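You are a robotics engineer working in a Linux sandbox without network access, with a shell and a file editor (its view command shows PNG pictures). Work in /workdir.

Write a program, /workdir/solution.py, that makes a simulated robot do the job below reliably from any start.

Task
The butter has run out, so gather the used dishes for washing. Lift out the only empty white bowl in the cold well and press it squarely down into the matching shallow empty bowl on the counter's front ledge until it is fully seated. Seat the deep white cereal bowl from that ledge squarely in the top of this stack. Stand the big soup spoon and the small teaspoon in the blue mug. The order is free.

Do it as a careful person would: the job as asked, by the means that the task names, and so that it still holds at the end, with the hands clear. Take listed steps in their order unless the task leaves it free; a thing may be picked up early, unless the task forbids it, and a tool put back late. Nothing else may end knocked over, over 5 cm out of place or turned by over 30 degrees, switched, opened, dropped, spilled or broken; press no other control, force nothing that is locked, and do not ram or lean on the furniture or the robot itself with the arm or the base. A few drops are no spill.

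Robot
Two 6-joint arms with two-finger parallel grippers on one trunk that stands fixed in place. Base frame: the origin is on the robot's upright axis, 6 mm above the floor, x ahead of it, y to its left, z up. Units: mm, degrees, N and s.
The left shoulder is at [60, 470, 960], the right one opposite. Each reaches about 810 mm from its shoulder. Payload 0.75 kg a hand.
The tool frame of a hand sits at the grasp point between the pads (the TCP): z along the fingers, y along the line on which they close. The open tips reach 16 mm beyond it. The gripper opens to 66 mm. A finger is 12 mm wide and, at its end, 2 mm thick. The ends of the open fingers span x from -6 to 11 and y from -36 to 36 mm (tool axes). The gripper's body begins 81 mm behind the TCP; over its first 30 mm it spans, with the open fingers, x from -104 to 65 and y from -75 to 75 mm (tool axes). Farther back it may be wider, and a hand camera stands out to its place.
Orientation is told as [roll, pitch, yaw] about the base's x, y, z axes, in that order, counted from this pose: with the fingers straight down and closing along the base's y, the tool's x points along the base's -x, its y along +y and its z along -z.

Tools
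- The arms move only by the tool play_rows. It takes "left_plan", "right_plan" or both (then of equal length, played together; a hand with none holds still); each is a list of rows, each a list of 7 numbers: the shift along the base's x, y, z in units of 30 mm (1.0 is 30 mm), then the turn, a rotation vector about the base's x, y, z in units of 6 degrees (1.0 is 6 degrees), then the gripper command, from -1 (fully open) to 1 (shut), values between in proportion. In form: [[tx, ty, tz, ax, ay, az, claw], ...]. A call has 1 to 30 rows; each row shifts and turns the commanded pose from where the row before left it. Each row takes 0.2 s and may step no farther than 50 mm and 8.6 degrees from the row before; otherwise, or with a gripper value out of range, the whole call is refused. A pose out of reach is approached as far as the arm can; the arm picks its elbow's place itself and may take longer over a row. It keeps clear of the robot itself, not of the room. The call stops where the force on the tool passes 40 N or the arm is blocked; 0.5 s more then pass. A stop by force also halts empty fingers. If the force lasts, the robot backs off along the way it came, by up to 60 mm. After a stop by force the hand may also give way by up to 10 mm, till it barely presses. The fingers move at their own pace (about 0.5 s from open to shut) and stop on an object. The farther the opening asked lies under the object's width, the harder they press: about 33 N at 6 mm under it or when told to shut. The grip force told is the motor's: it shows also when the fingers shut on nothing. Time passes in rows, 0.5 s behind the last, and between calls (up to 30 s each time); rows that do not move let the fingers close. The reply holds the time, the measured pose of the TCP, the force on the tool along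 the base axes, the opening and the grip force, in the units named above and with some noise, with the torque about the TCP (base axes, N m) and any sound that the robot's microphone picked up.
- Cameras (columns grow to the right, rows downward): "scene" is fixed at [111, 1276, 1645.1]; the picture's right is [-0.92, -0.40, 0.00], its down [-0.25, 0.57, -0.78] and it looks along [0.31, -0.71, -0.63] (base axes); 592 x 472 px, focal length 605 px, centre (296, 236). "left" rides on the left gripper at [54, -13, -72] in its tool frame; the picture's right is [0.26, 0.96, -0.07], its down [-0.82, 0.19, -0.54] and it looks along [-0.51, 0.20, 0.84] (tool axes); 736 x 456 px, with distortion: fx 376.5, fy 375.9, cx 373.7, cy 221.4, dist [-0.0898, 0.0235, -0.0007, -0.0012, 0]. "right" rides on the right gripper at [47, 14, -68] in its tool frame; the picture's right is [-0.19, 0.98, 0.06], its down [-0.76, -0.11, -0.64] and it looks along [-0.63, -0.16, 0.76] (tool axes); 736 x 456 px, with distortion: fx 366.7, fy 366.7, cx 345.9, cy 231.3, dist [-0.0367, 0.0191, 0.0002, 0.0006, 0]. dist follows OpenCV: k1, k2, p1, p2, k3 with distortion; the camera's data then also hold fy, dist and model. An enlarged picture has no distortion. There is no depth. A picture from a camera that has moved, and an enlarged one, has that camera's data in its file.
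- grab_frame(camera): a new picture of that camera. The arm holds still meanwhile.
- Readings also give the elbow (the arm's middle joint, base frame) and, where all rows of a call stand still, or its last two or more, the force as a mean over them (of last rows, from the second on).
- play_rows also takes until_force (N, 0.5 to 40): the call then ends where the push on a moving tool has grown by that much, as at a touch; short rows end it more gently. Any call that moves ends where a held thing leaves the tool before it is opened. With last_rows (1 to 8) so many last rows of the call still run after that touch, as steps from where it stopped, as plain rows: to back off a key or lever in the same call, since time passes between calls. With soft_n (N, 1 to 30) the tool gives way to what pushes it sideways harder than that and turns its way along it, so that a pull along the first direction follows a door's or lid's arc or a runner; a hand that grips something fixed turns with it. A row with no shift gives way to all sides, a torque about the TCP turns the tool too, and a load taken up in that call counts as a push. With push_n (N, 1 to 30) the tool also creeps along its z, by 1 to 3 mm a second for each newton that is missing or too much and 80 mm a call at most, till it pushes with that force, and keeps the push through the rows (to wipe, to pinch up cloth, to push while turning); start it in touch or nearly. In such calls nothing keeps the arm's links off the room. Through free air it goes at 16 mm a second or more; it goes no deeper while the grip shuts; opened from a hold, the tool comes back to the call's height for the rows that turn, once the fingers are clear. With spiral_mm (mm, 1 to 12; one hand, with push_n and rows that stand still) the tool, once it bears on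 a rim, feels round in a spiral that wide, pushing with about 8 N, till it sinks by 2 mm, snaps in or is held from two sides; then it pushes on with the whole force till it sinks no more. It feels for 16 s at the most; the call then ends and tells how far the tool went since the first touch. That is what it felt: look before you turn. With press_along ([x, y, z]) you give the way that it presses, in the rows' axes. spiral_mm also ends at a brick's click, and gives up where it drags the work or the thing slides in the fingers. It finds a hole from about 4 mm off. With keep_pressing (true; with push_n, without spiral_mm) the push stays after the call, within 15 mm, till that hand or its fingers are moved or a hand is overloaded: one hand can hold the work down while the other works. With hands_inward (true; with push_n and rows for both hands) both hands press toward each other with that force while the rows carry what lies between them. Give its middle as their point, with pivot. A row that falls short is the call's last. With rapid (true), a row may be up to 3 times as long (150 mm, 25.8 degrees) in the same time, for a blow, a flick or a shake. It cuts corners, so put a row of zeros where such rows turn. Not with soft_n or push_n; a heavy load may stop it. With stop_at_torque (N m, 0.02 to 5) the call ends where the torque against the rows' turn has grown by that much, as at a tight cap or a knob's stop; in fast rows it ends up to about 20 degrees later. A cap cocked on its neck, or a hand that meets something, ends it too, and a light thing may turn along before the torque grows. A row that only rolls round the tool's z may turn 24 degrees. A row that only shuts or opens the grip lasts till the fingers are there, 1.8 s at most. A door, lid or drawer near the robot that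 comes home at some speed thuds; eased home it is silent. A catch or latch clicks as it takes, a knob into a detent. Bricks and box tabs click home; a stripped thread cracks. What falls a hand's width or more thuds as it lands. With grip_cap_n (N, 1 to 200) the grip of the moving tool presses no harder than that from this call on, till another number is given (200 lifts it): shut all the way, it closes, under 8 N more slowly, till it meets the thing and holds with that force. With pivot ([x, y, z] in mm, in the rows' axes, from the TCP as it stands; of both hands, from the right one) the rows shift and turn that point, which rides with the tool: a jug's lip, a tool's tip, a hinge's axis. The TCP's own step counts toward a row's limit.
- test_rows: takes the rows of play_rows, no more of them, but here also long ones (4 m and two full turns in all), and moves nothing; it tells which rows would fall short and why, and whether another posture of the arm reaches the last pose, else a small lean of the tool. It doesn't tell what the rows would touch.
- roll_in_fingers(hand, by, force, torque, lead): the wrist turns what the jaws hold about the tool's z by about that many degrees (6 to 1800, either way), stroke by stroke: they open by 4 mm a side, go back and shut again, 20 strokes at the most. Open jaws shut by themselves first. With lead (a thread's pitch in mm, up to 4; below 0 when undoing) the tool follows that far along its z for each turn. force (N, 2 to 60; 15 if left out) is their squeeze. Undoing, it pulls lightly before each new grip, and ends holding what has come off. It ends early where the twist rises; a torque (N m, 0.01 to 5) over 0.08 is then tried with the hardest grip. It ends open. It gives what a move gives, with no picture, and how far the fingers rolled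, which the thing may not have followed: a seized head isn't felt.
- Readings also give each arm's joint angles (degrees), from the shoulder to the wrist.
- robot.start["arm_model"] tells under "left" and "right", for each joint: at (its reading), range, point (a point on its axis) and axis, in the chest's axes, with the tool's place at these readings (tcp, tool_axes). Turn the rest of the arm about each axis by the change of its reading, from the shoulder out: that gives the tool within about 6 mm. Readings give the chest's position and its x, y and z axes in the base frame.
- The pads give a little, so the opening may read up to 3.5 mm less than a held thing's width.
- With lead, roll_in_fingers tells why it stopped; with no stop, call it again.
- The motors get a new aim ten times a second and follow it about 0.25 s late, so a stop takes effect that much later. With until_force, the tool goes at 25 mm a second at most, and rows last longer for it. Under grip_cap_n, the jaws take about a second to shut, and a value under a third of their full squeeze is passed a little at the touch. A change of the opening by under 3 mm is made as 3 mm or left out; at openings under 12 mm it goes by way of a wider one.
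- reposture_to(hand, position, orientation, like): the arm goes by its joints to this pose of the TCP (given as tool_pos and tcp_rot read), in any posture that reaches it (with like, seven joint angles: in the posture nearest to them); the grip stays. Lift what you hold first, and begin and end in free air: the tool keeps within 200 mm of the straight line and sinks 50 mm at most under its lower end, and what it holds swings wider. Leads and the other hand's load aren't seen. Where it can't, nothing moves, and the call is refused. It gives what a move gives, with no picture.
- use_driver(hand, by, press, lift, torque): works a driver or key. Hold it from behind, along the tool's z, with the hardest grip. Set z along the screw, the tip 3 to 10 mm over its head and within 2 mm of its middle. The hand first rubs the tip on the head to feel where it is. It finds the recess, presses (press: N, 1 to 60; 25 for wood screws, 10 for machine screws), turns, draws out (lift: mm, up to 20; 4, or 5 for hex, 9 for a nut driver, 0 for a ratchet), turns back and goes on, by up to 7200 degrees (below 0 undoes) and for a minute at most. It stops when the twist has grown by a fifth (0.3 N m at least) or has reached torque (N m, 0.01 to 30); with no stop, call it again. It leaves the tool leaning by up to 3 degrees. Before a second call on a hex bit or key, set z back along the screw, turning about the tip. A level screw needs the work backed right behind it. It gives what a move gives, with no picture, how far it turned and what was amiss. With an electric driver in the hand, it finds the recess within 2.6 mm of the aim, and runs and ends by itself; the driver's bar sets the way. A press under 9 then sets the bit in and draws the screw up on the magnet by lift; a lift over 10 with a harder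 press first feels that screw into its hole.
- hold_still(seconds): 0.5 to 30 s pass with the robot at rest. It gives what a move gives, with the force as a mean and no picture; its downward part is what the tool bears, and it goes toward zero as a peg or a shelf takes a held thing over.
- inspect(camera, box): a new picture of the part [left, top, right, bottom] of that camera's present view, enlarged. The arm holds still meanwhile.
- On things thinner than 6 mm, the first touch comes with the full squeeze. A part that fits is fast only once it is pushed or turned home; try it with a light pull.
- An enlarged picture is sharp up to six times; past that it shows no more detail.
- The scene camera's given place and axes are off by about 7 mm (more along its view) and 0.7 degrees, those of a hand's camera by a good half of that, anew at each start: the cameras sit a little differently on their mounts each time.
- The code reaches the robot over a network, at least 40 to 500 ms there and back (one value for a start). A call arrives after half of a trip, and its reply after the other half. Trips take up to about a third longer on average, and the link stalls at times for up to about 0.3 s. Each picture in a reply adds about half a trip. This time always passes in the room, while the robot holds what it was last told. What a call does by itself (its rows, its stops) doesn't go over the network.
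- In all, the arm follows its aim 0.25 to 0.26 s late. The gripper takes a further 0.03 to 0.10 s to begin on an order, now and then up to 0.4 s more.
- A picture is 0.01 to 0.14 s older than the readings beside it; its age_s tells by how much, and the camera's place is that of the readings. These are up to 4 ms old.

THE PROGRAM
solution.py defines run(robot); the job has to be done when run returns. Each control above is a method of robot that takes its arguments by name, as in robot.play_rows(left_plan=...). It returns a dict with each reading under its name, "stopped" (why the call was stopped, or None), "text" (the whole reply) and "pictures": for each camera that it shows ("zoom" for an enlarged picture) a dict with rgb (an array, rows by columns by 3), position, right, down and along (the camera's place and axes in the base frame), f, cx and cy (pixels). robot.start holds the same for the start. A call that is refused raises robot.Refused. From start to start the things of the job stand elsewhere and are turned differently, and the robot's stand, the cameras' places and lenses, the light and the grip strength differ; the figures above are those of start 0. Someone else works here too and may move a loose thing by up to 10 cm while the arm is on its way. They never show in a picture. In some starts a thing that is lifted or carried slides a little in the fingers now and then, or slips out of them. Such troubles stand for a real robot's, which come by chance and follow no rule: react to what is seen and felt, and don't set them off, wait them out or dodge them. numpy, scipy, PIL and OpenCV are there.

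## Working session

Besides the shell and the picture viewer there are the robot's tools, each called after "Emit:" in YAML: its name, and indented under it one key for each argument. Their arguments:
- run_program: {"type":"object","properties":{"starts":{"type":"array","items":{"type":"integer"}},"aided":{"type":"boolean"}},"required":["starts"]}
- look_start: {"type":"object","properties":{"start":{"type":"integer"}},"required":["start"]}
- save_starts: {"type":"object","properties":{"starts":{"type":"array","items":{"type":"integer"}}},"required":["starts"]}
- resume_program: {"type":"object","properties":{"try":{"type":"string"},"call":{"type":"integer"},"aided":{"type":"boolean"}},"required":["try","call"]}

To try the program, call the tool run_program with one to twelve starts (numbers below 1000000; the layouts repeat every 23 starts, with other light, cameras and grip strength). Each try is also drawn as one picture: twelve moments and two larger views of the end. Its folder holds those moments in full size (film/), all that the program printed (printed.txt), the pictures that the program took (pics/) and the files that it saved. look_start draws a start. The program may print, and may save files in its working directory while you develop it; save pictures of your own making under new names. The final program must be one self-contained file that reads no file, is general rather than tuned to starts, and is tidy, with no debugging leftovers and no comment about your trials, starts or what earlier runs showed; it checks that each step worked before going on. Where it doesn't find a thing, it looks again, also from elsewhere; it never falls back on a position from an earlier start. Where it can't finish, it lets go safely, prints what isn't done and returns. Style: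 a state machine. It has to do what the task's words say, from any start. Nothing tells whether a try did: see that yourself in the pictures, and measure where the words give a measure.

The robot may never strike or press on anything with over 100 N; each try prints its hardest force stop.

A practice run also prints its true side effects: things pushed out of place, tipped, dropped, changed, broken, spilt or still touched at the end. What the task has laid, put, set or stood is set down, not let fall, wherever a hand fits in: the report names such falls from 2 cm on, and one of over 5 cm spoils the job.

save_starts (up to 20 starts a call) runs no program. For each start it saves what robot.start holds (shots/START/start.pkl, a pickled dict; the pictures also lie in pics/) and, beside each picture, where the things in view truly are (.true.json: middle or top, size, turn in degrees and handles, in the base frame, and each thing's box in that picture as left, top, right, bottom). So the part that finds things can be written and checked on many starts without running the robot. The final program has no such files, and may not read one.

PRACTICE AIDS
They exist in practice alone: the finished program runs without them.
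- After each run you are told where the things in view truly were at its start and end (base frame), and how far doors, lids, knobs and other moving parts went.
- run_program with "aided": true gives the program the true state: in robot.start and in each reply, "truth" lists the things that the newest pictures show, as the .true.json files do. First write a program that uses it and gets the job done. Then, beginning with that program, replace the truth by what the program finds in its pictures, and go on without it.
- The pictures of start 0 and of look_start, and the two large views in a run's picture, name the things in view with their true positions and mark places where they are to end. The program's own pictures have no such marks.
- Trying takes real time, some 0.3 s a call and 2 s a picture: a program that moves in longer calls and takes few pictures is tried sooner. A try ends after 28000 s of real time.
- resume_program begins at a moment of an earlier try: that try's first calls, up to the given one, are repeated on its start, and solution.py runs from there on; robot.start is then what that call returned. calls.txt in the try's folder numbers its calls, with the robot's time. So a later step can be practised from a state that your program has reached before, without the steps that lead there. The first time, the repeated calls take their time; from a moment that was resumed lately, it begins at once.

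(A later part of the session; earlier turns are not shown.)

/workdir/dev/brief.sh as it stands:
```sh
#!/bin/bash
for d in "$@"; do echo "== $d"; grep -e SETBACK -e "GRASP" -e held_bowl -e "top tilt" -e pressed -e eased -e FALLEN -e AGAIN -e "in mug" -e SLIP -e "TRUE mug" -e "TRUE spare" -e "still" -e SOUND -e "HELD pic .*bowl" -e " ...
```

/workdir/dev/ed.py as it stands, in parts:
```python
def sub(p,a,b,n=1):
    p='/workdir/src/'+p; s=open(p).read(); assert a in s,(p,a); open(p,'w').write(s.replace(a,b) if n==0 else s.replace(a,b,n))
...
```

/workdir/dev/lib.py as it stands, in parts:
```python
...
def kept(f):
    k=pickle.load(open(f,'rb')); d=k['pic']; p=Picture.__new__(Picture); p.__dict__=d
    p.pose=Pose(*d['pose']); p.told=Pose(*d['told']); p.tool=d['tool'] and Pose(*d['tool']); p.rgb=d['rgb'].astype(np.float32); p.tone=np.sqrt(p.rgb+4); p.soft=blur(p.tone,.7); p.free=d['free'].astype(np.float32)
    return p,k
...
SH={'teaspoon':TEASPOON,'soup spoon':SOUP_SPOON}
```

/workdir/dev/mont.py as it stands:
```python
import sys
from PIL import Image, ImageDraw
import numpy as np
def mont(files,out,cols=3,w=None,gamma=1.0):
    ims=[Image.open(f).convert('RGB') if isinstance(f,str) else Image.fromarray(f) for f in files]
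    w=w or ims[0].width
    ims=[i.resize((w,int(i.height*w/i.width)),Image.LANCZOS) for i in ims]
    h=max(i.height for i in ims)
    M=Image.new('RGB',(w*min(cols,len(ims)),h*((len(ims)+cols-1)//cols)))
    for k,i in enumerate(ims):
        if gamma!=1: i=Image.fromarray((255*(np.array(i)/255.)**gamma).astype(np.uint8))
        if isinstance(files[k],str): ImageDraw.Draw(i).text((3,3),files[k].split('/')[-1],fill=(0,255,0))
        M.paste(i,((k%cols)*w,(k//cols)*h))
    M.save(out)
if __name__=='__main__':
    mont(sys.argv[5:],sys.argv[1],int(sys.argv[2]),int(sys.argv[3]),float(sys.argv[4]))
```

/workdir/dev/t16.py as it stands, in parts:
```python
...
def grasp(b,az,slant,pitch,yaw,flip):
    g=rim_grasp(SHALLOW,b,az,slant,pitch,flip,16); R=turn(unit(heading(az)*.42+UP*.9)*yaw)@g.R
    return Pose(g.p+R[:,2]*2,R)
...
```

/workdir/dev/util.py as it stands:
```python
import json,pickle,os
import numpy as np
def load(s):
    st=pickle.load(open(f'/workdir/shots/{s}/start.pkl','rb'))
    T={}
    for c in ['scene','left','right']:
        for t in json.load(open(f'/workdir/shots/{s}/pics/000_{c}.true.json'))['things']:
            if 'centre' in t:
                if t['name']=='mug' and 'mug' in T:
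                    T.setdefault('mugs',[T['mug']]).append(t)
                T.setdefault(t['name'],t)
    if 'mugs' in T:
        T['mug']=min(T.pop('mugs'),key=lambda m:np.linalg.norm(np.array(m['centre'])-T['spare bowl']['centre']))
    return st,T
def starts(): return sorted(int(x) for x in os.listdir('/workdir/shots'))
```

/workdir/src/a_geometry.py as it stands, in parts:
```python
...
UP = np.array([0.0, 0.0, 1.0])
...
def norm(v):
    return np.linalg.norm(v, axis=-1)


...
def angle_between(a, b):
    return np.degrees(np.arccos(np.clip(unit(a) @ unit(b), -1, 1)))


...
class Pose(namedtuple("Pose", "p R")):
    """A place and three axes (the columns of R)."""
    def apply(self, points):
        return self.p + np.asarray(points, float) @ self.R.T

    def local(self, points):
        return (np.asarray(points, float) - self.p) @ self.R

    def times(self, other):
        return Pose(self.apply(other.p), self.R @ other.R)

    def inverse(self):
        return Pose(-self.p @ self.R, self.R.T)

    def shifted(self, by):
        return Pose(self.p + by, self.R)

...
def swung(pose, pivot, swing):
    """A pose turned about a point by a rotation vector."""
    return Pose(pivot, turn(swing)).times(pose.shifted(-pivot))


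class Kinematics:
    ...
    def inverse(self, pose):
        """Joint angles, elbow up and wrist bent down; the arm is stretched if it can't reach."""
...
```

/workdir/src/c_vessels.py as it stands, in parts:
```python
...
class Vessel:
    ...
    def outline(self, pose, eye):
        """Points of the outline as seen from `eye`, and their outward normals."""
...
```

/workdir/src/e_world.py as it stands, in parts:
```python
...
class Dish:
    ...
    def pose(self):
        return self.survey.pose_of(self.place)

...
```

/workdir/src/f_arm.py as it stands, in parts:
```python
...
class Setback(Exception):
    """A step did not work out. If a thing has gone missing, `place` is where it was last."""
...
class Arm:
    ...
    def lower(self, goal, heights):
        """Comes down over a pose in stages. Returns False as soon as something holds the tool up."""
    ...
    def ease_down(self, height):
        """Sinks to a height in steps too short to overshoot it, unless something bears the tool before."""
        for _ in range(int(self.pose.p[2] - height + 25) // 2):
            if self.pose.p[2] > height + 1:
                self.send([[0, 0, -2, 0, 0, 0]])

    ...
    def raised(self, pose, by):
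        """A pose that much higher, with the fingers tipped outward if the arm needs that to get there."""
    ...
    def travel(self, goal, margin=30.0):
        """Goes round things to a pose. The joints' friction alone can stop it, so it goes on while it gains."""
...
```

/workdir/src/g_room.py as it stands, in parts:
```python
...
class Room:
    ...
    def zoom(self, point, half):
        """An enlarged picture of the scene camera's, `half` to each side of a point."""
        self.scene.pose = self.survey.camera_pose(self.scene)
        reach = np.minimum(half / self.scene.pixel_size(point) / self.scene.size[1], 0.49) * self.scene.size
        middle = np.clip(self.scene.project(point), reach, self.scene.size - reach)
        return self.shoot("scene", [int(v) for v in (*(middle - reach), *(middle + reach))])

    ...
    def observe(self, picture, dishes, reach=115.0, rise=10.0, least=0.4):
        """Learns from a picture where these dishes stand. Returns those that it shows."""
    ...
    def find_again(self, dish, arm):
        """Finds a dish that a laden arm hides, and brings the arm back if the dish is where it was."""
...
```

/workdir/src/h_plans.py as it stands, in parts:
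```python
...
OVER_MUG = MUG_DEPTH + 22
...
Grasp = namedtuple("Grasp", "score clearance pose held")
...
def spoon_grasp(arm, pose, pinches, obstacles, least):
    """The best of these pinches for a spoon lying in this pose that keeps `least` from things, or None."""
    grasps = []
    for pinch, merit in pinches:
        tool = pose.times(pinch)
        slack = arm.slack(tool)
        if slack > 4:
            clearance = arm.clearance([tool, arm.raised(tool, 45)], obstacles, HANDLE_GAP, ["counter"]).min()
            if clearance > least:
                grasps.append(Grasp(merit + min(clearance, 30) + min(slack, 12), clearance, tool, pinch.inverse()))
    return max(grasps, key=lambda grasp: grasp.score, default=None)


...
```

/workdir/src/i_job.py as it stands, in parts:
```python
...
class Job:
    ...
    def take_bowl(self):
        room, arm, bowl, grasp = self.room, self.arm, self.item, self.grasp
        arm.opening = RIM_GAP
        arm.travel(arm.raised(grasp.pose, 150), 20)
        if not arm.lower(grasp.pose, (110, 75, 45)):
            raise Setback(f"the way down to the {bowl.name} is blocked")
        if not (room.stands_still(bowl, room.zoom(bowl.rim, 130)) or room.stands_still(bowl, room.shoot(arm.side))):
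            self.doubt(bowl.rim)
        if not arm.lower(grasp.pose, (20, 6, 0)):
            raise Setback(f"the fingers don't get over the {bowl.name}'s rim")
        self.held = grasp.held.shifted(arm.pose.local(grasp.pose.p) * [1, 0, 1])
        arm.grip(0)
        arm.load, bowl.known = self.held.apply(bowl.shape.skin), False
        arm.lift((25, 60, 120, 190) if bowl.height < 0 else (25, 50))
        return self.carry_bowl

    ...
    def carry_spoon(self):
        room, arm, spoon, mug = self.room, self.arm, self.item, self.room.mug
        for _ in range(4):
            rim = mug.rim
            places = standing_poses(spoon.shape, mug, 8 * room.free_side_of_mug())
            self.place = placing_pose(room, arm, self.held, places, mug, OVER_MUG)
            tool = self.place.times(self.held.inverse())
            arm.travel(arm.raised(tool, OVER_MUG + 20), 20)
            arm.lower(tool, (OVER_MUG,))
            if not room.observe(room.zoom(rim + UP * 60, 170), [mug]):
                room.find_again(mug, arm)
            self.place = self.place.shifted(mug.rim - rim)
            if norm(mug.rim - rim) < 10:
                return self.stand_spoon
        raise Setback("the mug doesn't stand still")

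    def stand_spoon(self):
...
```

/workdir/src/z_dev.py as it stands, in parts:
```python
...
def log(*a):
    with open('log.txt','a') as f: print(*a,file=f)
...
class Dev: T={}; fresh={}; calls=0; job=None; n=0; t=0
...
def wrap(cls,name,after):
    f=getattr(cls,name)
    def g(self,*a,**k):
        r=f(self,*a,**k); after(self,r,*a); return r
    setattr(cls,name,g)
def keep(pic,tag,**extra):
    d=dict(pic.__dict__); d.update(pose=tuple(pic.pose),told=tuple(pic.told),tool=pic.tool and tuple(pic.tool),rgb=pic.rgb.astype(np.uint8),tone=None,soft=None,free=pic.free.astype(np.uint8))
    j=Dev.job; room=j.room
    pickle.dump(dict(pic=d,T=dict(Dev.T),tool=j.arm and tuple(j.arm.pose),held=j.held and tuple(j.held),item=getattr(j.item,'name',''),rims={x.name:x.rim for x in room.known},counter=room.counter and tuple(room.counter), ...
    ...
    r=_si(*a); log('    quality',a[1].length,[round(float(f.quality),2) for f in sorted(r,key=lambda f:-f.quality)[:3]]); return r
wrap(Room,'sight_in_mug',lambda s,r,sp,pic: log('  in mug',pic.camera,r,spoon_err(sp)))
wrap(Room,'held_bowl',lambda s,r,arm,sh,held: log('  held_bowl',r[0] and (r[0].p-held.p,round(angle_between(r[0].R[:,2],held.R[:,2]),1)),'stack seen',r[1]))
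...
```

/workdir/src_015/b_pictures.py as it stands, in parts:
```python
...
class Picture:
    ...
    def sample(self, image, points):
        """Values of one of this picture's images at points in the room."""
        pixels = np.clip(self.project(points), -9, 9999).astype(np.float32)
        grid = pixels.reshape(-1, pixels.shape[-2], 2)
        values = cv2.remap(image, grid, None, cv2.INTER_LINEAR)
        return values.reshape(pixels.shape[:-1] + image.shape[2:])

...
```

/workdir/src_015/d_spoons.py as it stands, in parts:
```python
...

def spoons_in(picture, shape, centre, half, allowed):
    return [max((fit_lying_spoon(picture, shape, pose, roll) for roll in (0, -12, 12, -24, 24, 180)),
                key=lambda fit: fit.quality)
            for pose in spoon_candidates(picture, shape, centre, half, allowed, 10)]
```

```bash
cd /workdir && cat dev/lib.py dev/show.py dev/ed.py | head -120; ls dev
```

```text
import glob
src=''.join(open(f).read() for f in sorted(glob.glob('/workdir/src/[a-y]_*.py')))
open('/workdir/dev/_sol.py','w').write(src)
from _sol import *
from util import *
from mont import mont
np.set_printoptions(precision=2,suppress=True,linewidth=200)
def rim_of(T,n):
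    t=T[n]; f=np.array([*t['centre'][:2],t['foot_top_z'][1]])
    if n=='mug': f[:2]-=18.4*np.array([np.cos(np.radians(t['yaw'])),np.sin(np.radians(t['yaw']))])
    return f
def draw(im,pic,P,col=(0,255,0)):
    for u in pic.project(P).reshape(-1,2):
        x,y=np.rint(np.clip(u,-9,9999)).astype(int)
        if 0<=x<im.shape[1] and 0<=y<im.shape[0]: im[y,x]=col
def bright(pic,g=.6): return (255*(pic.rgb/255)**g).astype(np.uint8)
def scatter(x,y,title='',w=270,h=200):
    im=np.full((h,w,3),255,np.uint8); x=np.array(x); y=np.array(y)
    X=lambda v:int(10+(w-20)*(v-x.min())/(np.ptp(x)+1e-9)); Y=lambda v:int(h-10-(h-34)*(v-y.min())/(np.ptp(y)+1e-9))
    cv2.line(im,(X(0),0),(X(0),h),(200,200,200)); cv2.line(im,(0,Y(0)),(w,Y(0)),(200,200,200)); cv2.rectangle(im,(0,0),(w-1,h-1),(0,0,0))
    col=cv2.applyColorMap(np.linspace(0,255,len(x)).astype(np.uint8)[None],cv2.COLORMAP_JET)[0][:,::-1]
    for a,b,c in zip(x,y,col): cv2.circle(im,(X(a),Y(b)),2,tuple(int(v*.8) for v in c),-1)
    cv2.putText(im,f'{title} x{x.min():.2f}..{x.max():.2f} y{y.min():.2f}..{y.max():.2f}',(3,12),0,.38,(0,0,0)); return im
def kept(f):
    k=pickle.load(open(f,'rb')); d=k['pic']; p=Picture.__new__(Picture); p.__dict__=d
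    p.pose=Pose(*d['pose']); p.told=Pose(*d['told']); p.tool=d['tool'] and Pose(*d['tool']); p.rgb=d['rgb'].astype(np.float32); p.tone=np.sqrt(p.rgb+4); p.soft=blur(p.tone,.7); p.free=d['free'].astype(np.float32)
    return p,k
def shade(p,g=.6):
    im=bright(p,g); im[p.free<.5,0]//=2; return im
def thick(im,pic,P,col=(0,255,0),r=1):
    for u in pic.project(P).reshape(-1,2): cv2.circle(im,np.rint(np.clip(u,-9,9999)).astype(int).tolist(),r,col,-1)
SH={'teaspoon':TEASPOON,'soup spoon':SOUP_SPOON}
from lib import *
import sys
ims=[]
for f in sys.argv[3:]:
    p,k=kept(f); im=shade(p)
    for n,(P,_) in k['spoons'].items(): thick(im,p,Pose(*P).apply(SH[n].outline[::2]))
    if k['held'] and k['item'] in SH and k['item'] not in k['spoons'] and 'carry' in f: thick(im,p,Pose(*k['tool']).times(Pose(*k['held'])).apply(SH[k['item']].outline[::3]),(255,0,255))
    cv2.putText(im,f.split('runs/')[-1][:-4],(4,16),0,.6,(255,255,0),2); ims.append(im)
mont(ims,'/workdir/view/a.png',int(sys.argv[1]),int(sys.argv[2]))

def sub(p,a,b,n=1):
    p='/workdir/src/'+p; s=open(p).read(); assert a in s,(p,a); open(p,'w').write(s.replace(a,b) if n==0 else s.replace(a,b,n))
def between(p,a,b,new):
    p='/workdir/src/'+p; s=open(p).read(); i=s.index(a); j=s.index(b,i) if b else len(s); open(p,'w').write(s[:i]+new+s[j:])
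_sol.py
brief.sh
cal_all.pkl
cams.py
core0.py
ed.py
exp1.py
exp2.py
exp_base.py
fake.py
fit0.py
fit1.py
fit2.py
lg.sh
lib.py
mont.py
rows.pkl
show.py
spoon_cands
summ.py
summ2.py
t1.py
t10.py
t11.py
t12.py
t13.py
t14.py
t15.py
t16.py
t17.py
t18.py
t19.py
t2.py
t20.py
t21.py
t22.py
t23.py
t3.py
t30.py
t31.py
t32.py
t33.py
t34.py
t35.py
t36.py
t37.py
t4.py
t5.py
t6.py
t7.py
t8.py
t9.py
util.py
views.pkl
views2.pkl
z_dev_009.py
z_grasp1.py
```

```bash
cd /workdir && for d in runs/01[2-6]_*; do echo "$d: $(grep 'HELD pic .*spoon' $d/log.txt | sed -E 's/.*pic (tea|soup).*in tool/\1/' | tr '\n' ';' | sed -E 's/ +/ /g')"; done; ls runs/016_start10/*.pkl | grep -e carry_spoon -e stand_spoon
```

```text
runs/012_start19: tea [-2.8 -3. 0.4] tilt 78.5 78;soup [-2. -3.7 1.2] tilt 75.1 75;
runs/012_start22: tea [ 0.9 -5.2 -3.2] tilt 78.6 80;soup [ 5.4 -2.3 3.1] tilt 84.2 85;
runs/012_start4: tea [-3.7 -7.2 -2.2] tilt 78.3 78;soup [-3.9 -4.2 2.4] tilt 78.3 83;
runs/012_start9: tea [ 4.5 4.1 -3.5] tilt 78.7 79;soup [ 3.5 5.9 -1.9] tilt 75.0 75;
runs/013_start0: tea [-2.3 -1. -1.7] tilt 78.5 80;tea [-1.5 -2.2 -1.5] tilt 78.5 80;soup [ 2.8 -0. -1.5] tilt 83.5 84;soup [ 3.6 -0.5 -1. ] tilt 83.6 84;soup [ 4.5 -0.5 -1.6] tilt 83.6 84;soup [ 0.3 0.4 -1.7] tilt 83.6 85;soup [ 0.9 -0.4 -1. ] tilt 83.9 85;soup [ 0.9 -0.4 -1. ] tilt 83.9 85;
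runs/013_start2: tea [ 5. 1.8 -3.1] tilt 78.4 79;tea [ 5.2 1.6 -3. ] tilt 78.5 79;soup [ 2.1 2.3 -6.2] tilt 74.9 75;soup [ 2.4 1.9 -6.5] tilt 75.3 75;
runs/013_start3: tea [ 4.4 0.9 -2.6] tilt 78.4 78;tea [ 3.6 2.1 -2.3] tilt 78.4 78;tea [ 3.6 2.1 -2.3] tilt 78.4 78;tea [ 5.7 2.1 -3.6] tilt 78.6 79;tea [ 5.6 1.4 -3.1] tilt 78.4 78;tea [ 5.6 1.4 -3.1] tilt 78.4 78;soup [ 1.5 -0.1 -3.1] tilt 76.9 76;soup [-3. 0.3 -4.5] tilt 76.6 76;soup [-3. 0.3 -4.5] tilt 76.6 76;
runs/013_start9: tea [-3.2 -4.4 -2.8] tilt 78.3 78;tea [-3.8 -4.9 -2.1] tilt 78.4 78;tea [-3.8 -4.9 -2.1] tilt 78.4 78;tea [-3.5 -6. -3.6] tilt 78.4 78;tea [-3.2 -6.2 -3.1] tilt 78.5 78;tea [-3.2 -6.2 -3.1] tilt 78.5 78;soup [ 5.6 5.1 -1.9] tilt 75.1 75;soup [ 5.6 6.2 -2. ] tilt 75.3 75;soup [ 5.6 6.2 -2. ] tilt 75.3 75;
runs/014_start10: soup [ 4.7 -2.1 -2.8] tilt 80.2 84;soup [ 4.8 -1.7 -3.6] tilt 80.0 84;
runs/014_start11: tea [-1.3 -3.8 -8.4] tilt 78.6 80;tea [-1.6 -3.1 -8.1] tilt 78.5 80;soup [-4.1 1.4 -4.9] tilt 81.2 86;soup [-5. 2. -4.9] tilt 81.2 86;
runs/014_start12: tea [ 0. 0.3 -5. ] tilt 78.0 82;tea [ 0.8 1.2 -4.9] tilt 78.4 83;soup [ 6.2 -0.7 0.6] tilt 76.8 78;soup [6.7 0.1 0.5] tilt 76.9 78;
runs/014_start14: tea [ 3.1 1.7 -4.9] tilt 78.4 80;tea [ 2.9 2.5 -5.3] tilt 78.4 80;soup [ 13.4 2.9 -17. ] tilt 76.0 82;soup [ 13.3 2.4 -17.1] tilt 76.0 82;
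runs/014_start7: tea [ 0.9 7.9 -6.6] tilt 78.6 80;tea [ 0.3 7.2 -5.9] tilt 78.4 80;soup [-2.2 7.8 -6.6] tilt 83.1 83;soup [-1.7 7.8 -7. ] tilt 83.0 83;
runs/014_start8: tea [-6.5 3.1 -5.2] tilt 78.2 78;tea [-7. 2. -5.1] tilt 78.8 79;soup [ 2.1 -1. -3.2] tilt 79.2 80;soup [ 2.4 -0.9 -2.1] tilt 79.7 81;
runs/015_start1: tea [ 6.1 0.9 -1.3] tilt 78.5 80;tea [ 5.1 1.1 -2.2] tilt 78.5 80;soup [ 3.7 1.1 -3.6] tilt 75.6 81;soup [ 3.5 0.7 -3.3] tilt 75.4 81;
runs/015_start10: soup [ 2.9 -2. 1. ] tilt 80.1 81;soup [ 2.3 -1.3 0.9] tilt 80.2 81;
runs/015_start15: tea [ 5.2 1.5 -1.7] tilt 78.4 78;tea [ 5.3 1.1 -1.5] tilt 78.8 79;soup [ 4.2 1.3 -3.3] tilt 78.9 80;soup [ 3.9 0.1 -3.4] tilt 78.6 80;
runs/015_start17: tea [ 4.3 -5.1 -3.6] tilt 78.7 78;tea [ 4.1 -4.4 -3.8] tilt 78.4 78;soup [ 7.3 -4.4 -1.4] tilt 75.4 75;soup [ 6.7 -4.4 -1.4] tilt 75.4 75;
runs/015_start18: tea [-1.5 3.9 0.2] tilt 78.4 79;tea [-1.7 4.1 0.4] tilt 78.5 79;soup [-0. -2.3 -0.5] tilt 75.5 76;soup [ 1.2 -2.7 -1.6] tilt 75.2 76;
runs/015_start21: tea [-3.2 2.9 1.4] tilt 78.2 78;tea [-3.7 3.2 2.1] tilt 78.6 78;soup [-3.3 0.7 1.1] tilt 75.8 76;soup [-4.3 1.6 1.4] tilt 76.1 76;
runs/016_start1: tea [ 1.6 2.2 -1.6] tilt 78.5 85;tea [ 2.3 1.1 -1.4] tilt 78.8 85;soup [ 4.6 2.3 -3.3] tilt 75.5 82;soup [ 5.1 1.6 -2.7] tilt 75.7 82;
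runs/016_start10: tea [ 2.6 -5.1 -5.4] tilt 78.4 100;tea [ 3. -4. -4.8] tilt 78.3 100;soup [ 2.8 -1.9 -1.8] tilt 76.0 80;soup [ 3.1 -1.6 -3. ] tilt 76.0 80;
runs/016_start20: tea [ 1.4 -11.4 -4.7] tilt 78.8 79;tea [ 1.1 -11.6 -5.2] tilt 78.6 79;soup [ 2.9 11.4 1.1] tilt 76.2 77;soup [ 1.8 11.5 1.4] tilt 76.0 77;
runs/016_start10/k162_carry_spoon_s.pkl
runs/016_start10/k166_stand_spoon_s.pkl
runs/016_start10/k228_carry_spoon_s.pkl
runs/016_start10/k232_stand_spoon_s.pkl
```

```bash
cd /workdir && grep -e "TRUE teaspoon" -e "STATE.*teaspoon" -e SETBACK runs/016_start10/log.txt | cut -c1-170; cd dev && python show.py 2 600 ../runs/016_start10/k162_carry_spoon_s.pkl ../runs/016_start10/k228_carry_spoon_s.pkl ../runs/014_start14/k*carry_spoon_s.pkl
```

```text
STATE find_spoon teaspoon call 93 t 182.0 cpu 11
STATE take_spoon teaspoon call 103 t 225.4 cpu 41
SETBACK Setback('the teaspoon is not seen where it was')
STATE recover teaspoon call 107 t 235.1 cpu 41
STATE find_spoon teaspoon call 109 t 239.9 cpu 41
STATE take_spoon teaspoon call 111 t 244.9 cpu 44
STATE shift_spoon teaspoon call 122 t 266.4 cpu 44
SETBACK Setback('the right hand has lost its hold')
STATE recover teaspoon call 123 t 272.5 cpu 44
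STATE find_spoon teaspoon call 124 t 274.5 cpu 44
  TRUE teaspoon [355.0, -284.0, 905.0] moved [ 43. 129.   0.] yaw -123.0 tilt 18 z [893.0, 917.0]
STATE take_spoon teaspoon call 128 t 285.7 cpu 50
STATE shift_spoon teaspoon call 139 t 306.7 cpu 50
STATE find_spoon teaspoon call 146 t 320.1 cpu 50
  TRUE teaspoon [339.0, -245.0, 905.0] moved [-16.  39.   0.] yaw -116.0 tilt 18 z [893.0, 917.0]
STATE take_spoon teaspoon call 148 t 324.8 cpu 52
STATE carry_spoon teaspoon call 159 t 346.4 cpu 52
  TRUE teaspoon [354.0, -558.0, 1081.0] moved [  15. -313.  176.] yaw -133.0 tilt 100 z [1010.0, 1153.0]
STATE stand_spoon teaspoon call 162 t 353.8 cpu 52
  TRUE teaspoon [354.0, -558.0, 1031.0] moved [  0.   0. -50.] yaw -133.0 tilt 100 z [960.0, 1103.0]
STATE check_spoon teaspoon call 174 t 372.6 cpu 52
  TRUE teaspoon [357.0, -555.0, 972.0] moved [  3.   3. -59.] yaw -136.0 tilt 100 z [901.0, 1043.0]
  TRUE teaspoon [351.0, -549.0, 967.0] moved [-6.  6. -5.] yaw -91.0 tilt 114 z [900.0, 1034.0]
```

View /workdir/view/a.png

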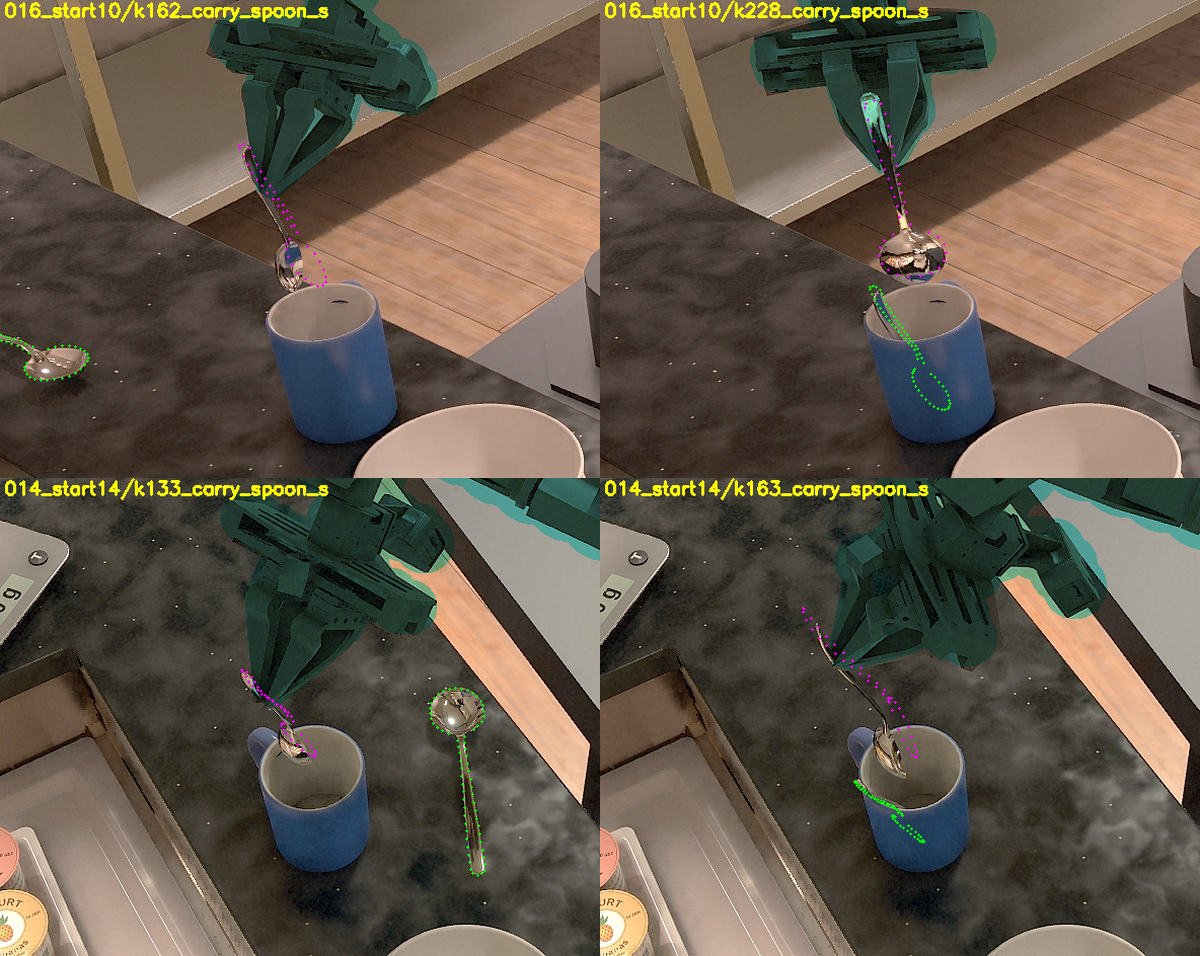

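```bash
cd /workdir/dev && cat > t40.py <<'E'
from lib import *
import glob,re
ims=[]
fs=sorted(glob.glob('../runs/01[3-6]_*/k*carry_spoon_s.pkl'))
def pair(f):
    n=int(re.search(r'/k(\d+)',f).group(1)); d=f.rsplit('/',1)[0]
    c=[g for g in sorted(glob.glob(d+'/k*stand_spoon_s.pkl')) if 0<int(re.search(r'/k(\d+)',g).group(1))-n<9]
    return c[0] if c else None
for f in fs[-16:]:
    g=pair(f)
    if not g: continue
    a,k=kept(f); b,_=kept(g); b.pose=a.pose.times(a.told.inverse()).times(b.told)
    P=Pose(*k['tool']).times(Pose(*k['held'])); sh=SH[k['item']]
    c=P.apply(sh.tip)
    u,v=np.meshgrid(np.arange(-70,70,.7),np.arange(-130,60,.7))
    grid=c+u[...,None]*a.pose.R[:,0]+v[...,None]*a.pose.R[:,1]
    A,B=a.sample(a.soft,grid),b.sample(b.soft,grid)
    d=norm(A-B); print(f[8:],np.median(A/B),np.median(d))
    ims.append(np.hstack([(255*(a.sample(a.rgb,grid)/255)**.6).astype(np.uint8),np.repeat(np.clip(d*50,0,255).astype(np.uint8)[...,None],3,2)]))
mont(ims,'/workdir/view/a.png',4,400)
E
OMP_NUM_THREADS=1 python t40.py
```

```text
015_start1/k219_carry_spoon_s.pkl 0.9894598 0.5846137
015_start10/k183_carry_spoon_s.pkl 1.0340188 0.54866683
015_start15/k149_carry_spoon_s.pkl 1.0385245 0.6596432
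015_start15/k180_carry_spoon_s.pkl 1.0527743 0.6848677
015_start17/k142_carry_spoon_s.pkl 1.0092126 0.44529063
015_start17/k197_carry_spoon_s.pkl 1.010543 0.5058603
015_start18/k112_carry_spoon_s.pkl 0.96964103 0.81831247
015_start18/k148_carry_spoon_s.pkl 0.9883934 0.54312253
015_start21/k129_carry_spoon_s.pkl 1.0059255 0.30159754
015_start21/k186_carry_spoon_s.pkl 1.0028241 0.18462853
016_start1/k139_carry_spoon_s.pkl 0.98598063 0.3149604
016_start1/k172_carry_spoon_s.pkl 0.98944545 0.6144365
016_start10/k162_carry_spoon_s.pkl 1.0384619 0.62109053
016_start10/k228_carry_spoon_s.pkl 1.034715 0.5670345
016_start20/k153_carry_spoon_s.pkl 1.0055513 0.7750911
016_start20/k188_carry_spoon_s.pkl 1.008894 0.4517404
```

View /workdir/view/a.png

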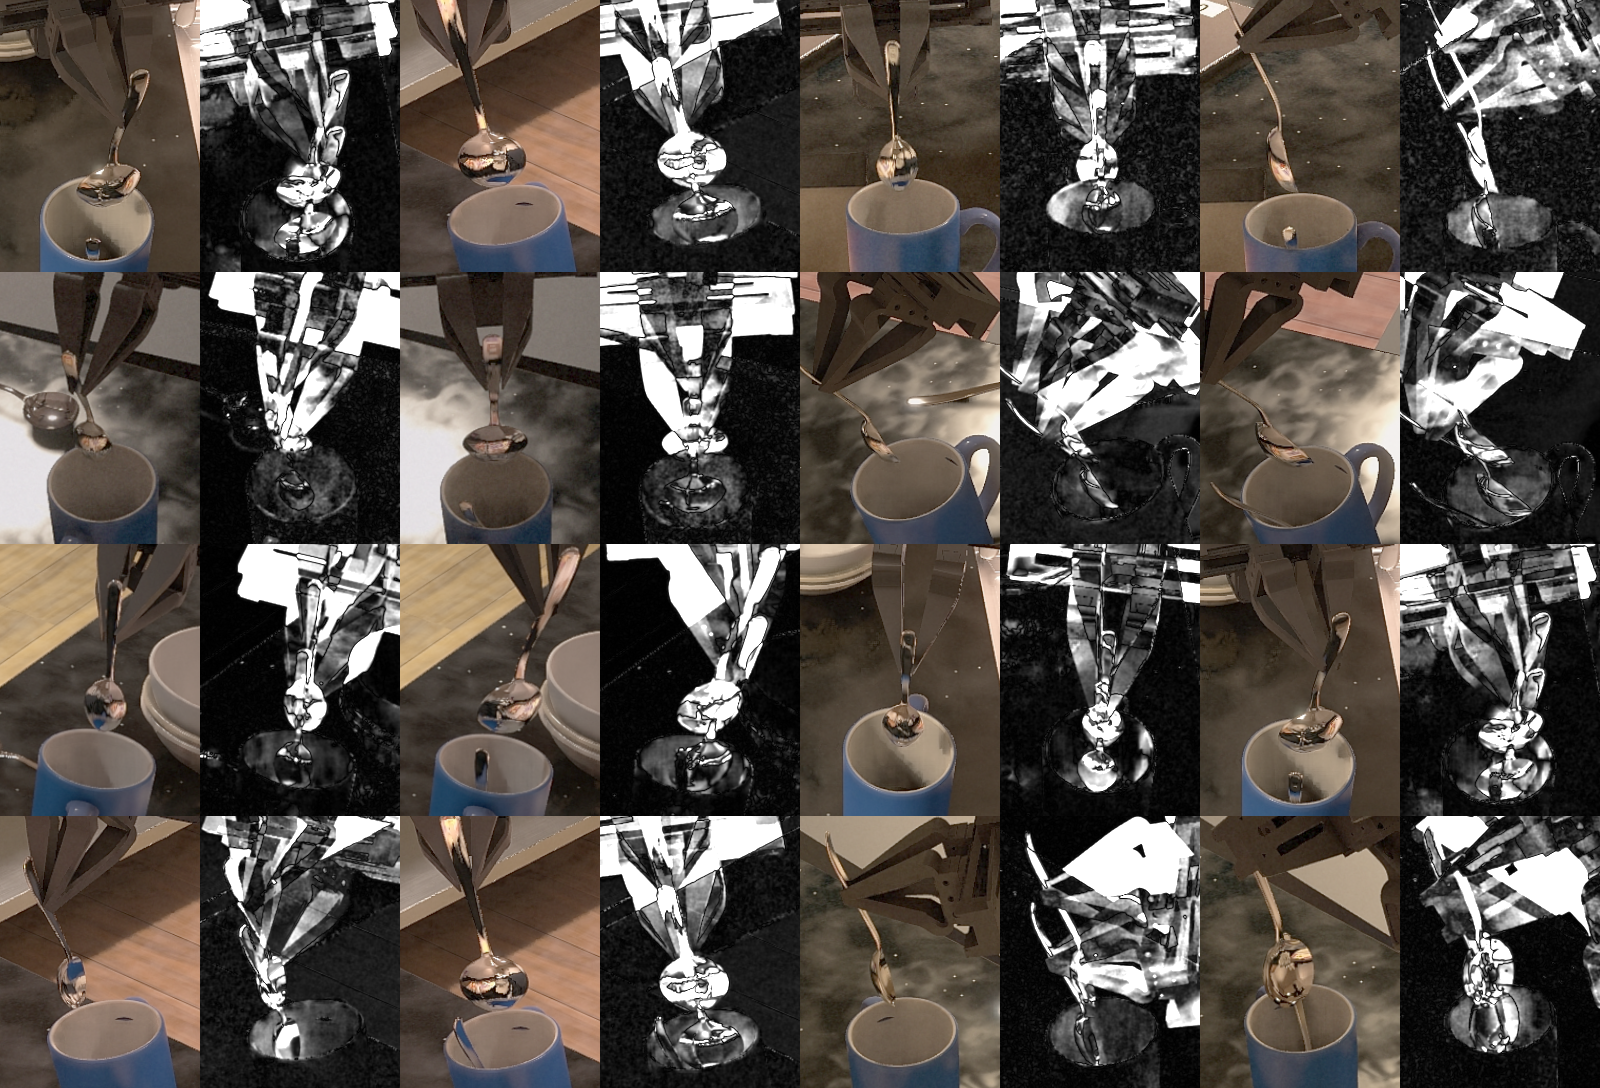

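```bash
cd /workdir && cp -r src src_016 && python - <<'E'
import sys; sys.path.insert(0,'/workdir/dev')
from ed import *
sub('d_spoons.py','''def spoons_in(picture''','''def slid_spoon(picture, background, shape, pose, pinch):
    """The pose of a spoon that may have slid and swung at a pinch: where its head covers the background."""
    gain = np.median(picture.soft / background.soft, axis=(0, 1))
    cover = np.clip(norm(picture.soft - gain * background.soft) - 0.7, 0, 1).astype(np.float32)
    head = shape.outline[shape.parts[1]]
    head = np.vstack([head.mean(0) + share * (head - head.mean(0)) for share in (0.4, 0.7, 0.9)])
    changes = np.array(list(itertools.product(np.arange(-16, 51, 2.0), np.arange(-12, 37, 3.0), (-6, -3, 0, 3, 6))))
    poses = [swung(pose.shifted(pose.R @ [along, aside, 0]), pinch, pose.R[:, 1] * pitch)
             for pitch, along, aside in changes]
    covered = picture.sample(cover, np.array([other.apply(head) for other in poses])).mean(1)
    best = (covered - 0.04 * norm(changes / [6, 7, 5])).argmax()
    return poses[best] if covered[best] > 0.45 else None


def spoons_in(picture''')
sub('i_job.py','''        if not arm.lower(grasp.pose, (20, 6, 0)):
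            raise''','''        arm.lower(grasp.pose, (20, 6, 0))
        arm.ease_down(grasp.pose.p[2] + 3)
        if arm.pose.p[2] > grasp.pose.p[2] + 6:
            raise''')
sub('i_job.py','''            arm.travel(arm.raised(tool, OVER_MUG + 20), 20)
            arm.lower(tool, (OVER_MUG,))
            if not room.observe(room.zoom(rim + UP * 60, 170), [mug]):
                room.find_again(mug, arm)
            self.place = self.place.shifted(mug.rim - rim)
            if norm(mug.rim - rim) < 10:
                return self.stand_spoon
        raise Setback("the mug doesn't stand still")
''','''            arm.travel(arm.raised(tool, OVER_MUG + 70), 20)
            background = room.zoom(rim + UP * 60, 170)
            arm.lower(tool, (OVER_MUG + 25, OVER_MUG + 5))
            picture = room.zoom(rim + UP * 60, 170)
            pose = slid_spoon(picture, background, spoon.shape, arm.pose.times(self.held), arm.pose.apply(UP * 10))
            if pose:
                self.held = arm.pose.inverse().times(pose)
                arm.load = self.held.apply(spoon.shape.outline[::3])
            if not room.observe(picture, [mug]):
                room.find_again(mug, arm)
            self.place = self.place.shifted(mug.rim - rim)
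            if norm(mug.rim - rim) < 10 and angle_between(self.place.R[:, 0], tool.R @ self.held.R[:, 0]) < 11:
                return self.stand_spoon
        raise Setback(f"the {spoon.name} can't be lined up with the mug")
''')
sub('h_plans.py','''                grasps.append(Grasp(merit + min(clearance, 30) + min(slack, 12), clearance, tool, pinch.inverse()))''',
'''                score = merit + 25 * np.tanh(clearance / 15) + min(slack, 12)
                grasps.append(Grasp(score, clearance, tool, pinch.inverse()))''')
sub('z_dev.py','''wrap(Room,'sight_in_mug\'''','''_sl=slid_spoon
def slid_spoon(pic,bg,sh,pose,pinch):
    r=_sl(pic,bg,sh,pose,pinch); t=Dev.fresh.get(Dev.job.item.name)
    log('  slid',r and (pose.local(r.apply(sh.tip))-sh.tip),r and round(r.tilt),'true',t and t['tilt'],r and t and round(r.apply(sh.tip)[2]-t['foot_top_z'][0]))
    if r: keep(pic,'slid',slid=tuple(r))
    return r
wrap(Room,'sight_in_mug\'''')
E
sed -i 's/-e eased/-e eased -e " slid"/' dev/brief.sh; ./build.sh; python -c "import solution"; cat dev/fake.py | head -60
```

```text
2018 solution.py
from lib import *
import json
def counter_dir(s):
    for k in (s,s+23,s-23):
        if k in starts():
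            st,T=load(k)
            for t in T.values():
                if 'switch' in t['name']: return np.cross(unit(t['axis']),UP)
                if 'thermostat' in t['name']: return unit(t['axis'])
                if 'drawer' in t['name']: return -unit(t['axis'])
    return heading(load(s)[1]['butter bowl']['yaw']+90)
class FakeRobot:
    def __init__(s,st): s.start=st
def layout(s):
    T={}
    for k in (s+23,s):
        if k in starts(): st,t=load(k); dz=t['butter bowl']['centre'][2]; T.update(t)
    u=counter_dir(s); v=np.cross(UP,u); zc=T['mug']['foot_top_z'][0]; b=rim_of(T,'butter bowl')
    sw=np.array(T['fridge switch']['centre']) if 'fridge switch' in T else b-378*u-250*v
    edge=level(b)-u*((b-sw)@u-284.6)+UP*zc; cc=edge+95*u-v*((b-sw)@v-85); cc[2]=b[2]
    return st,T,Counter(edge,u),cc
```

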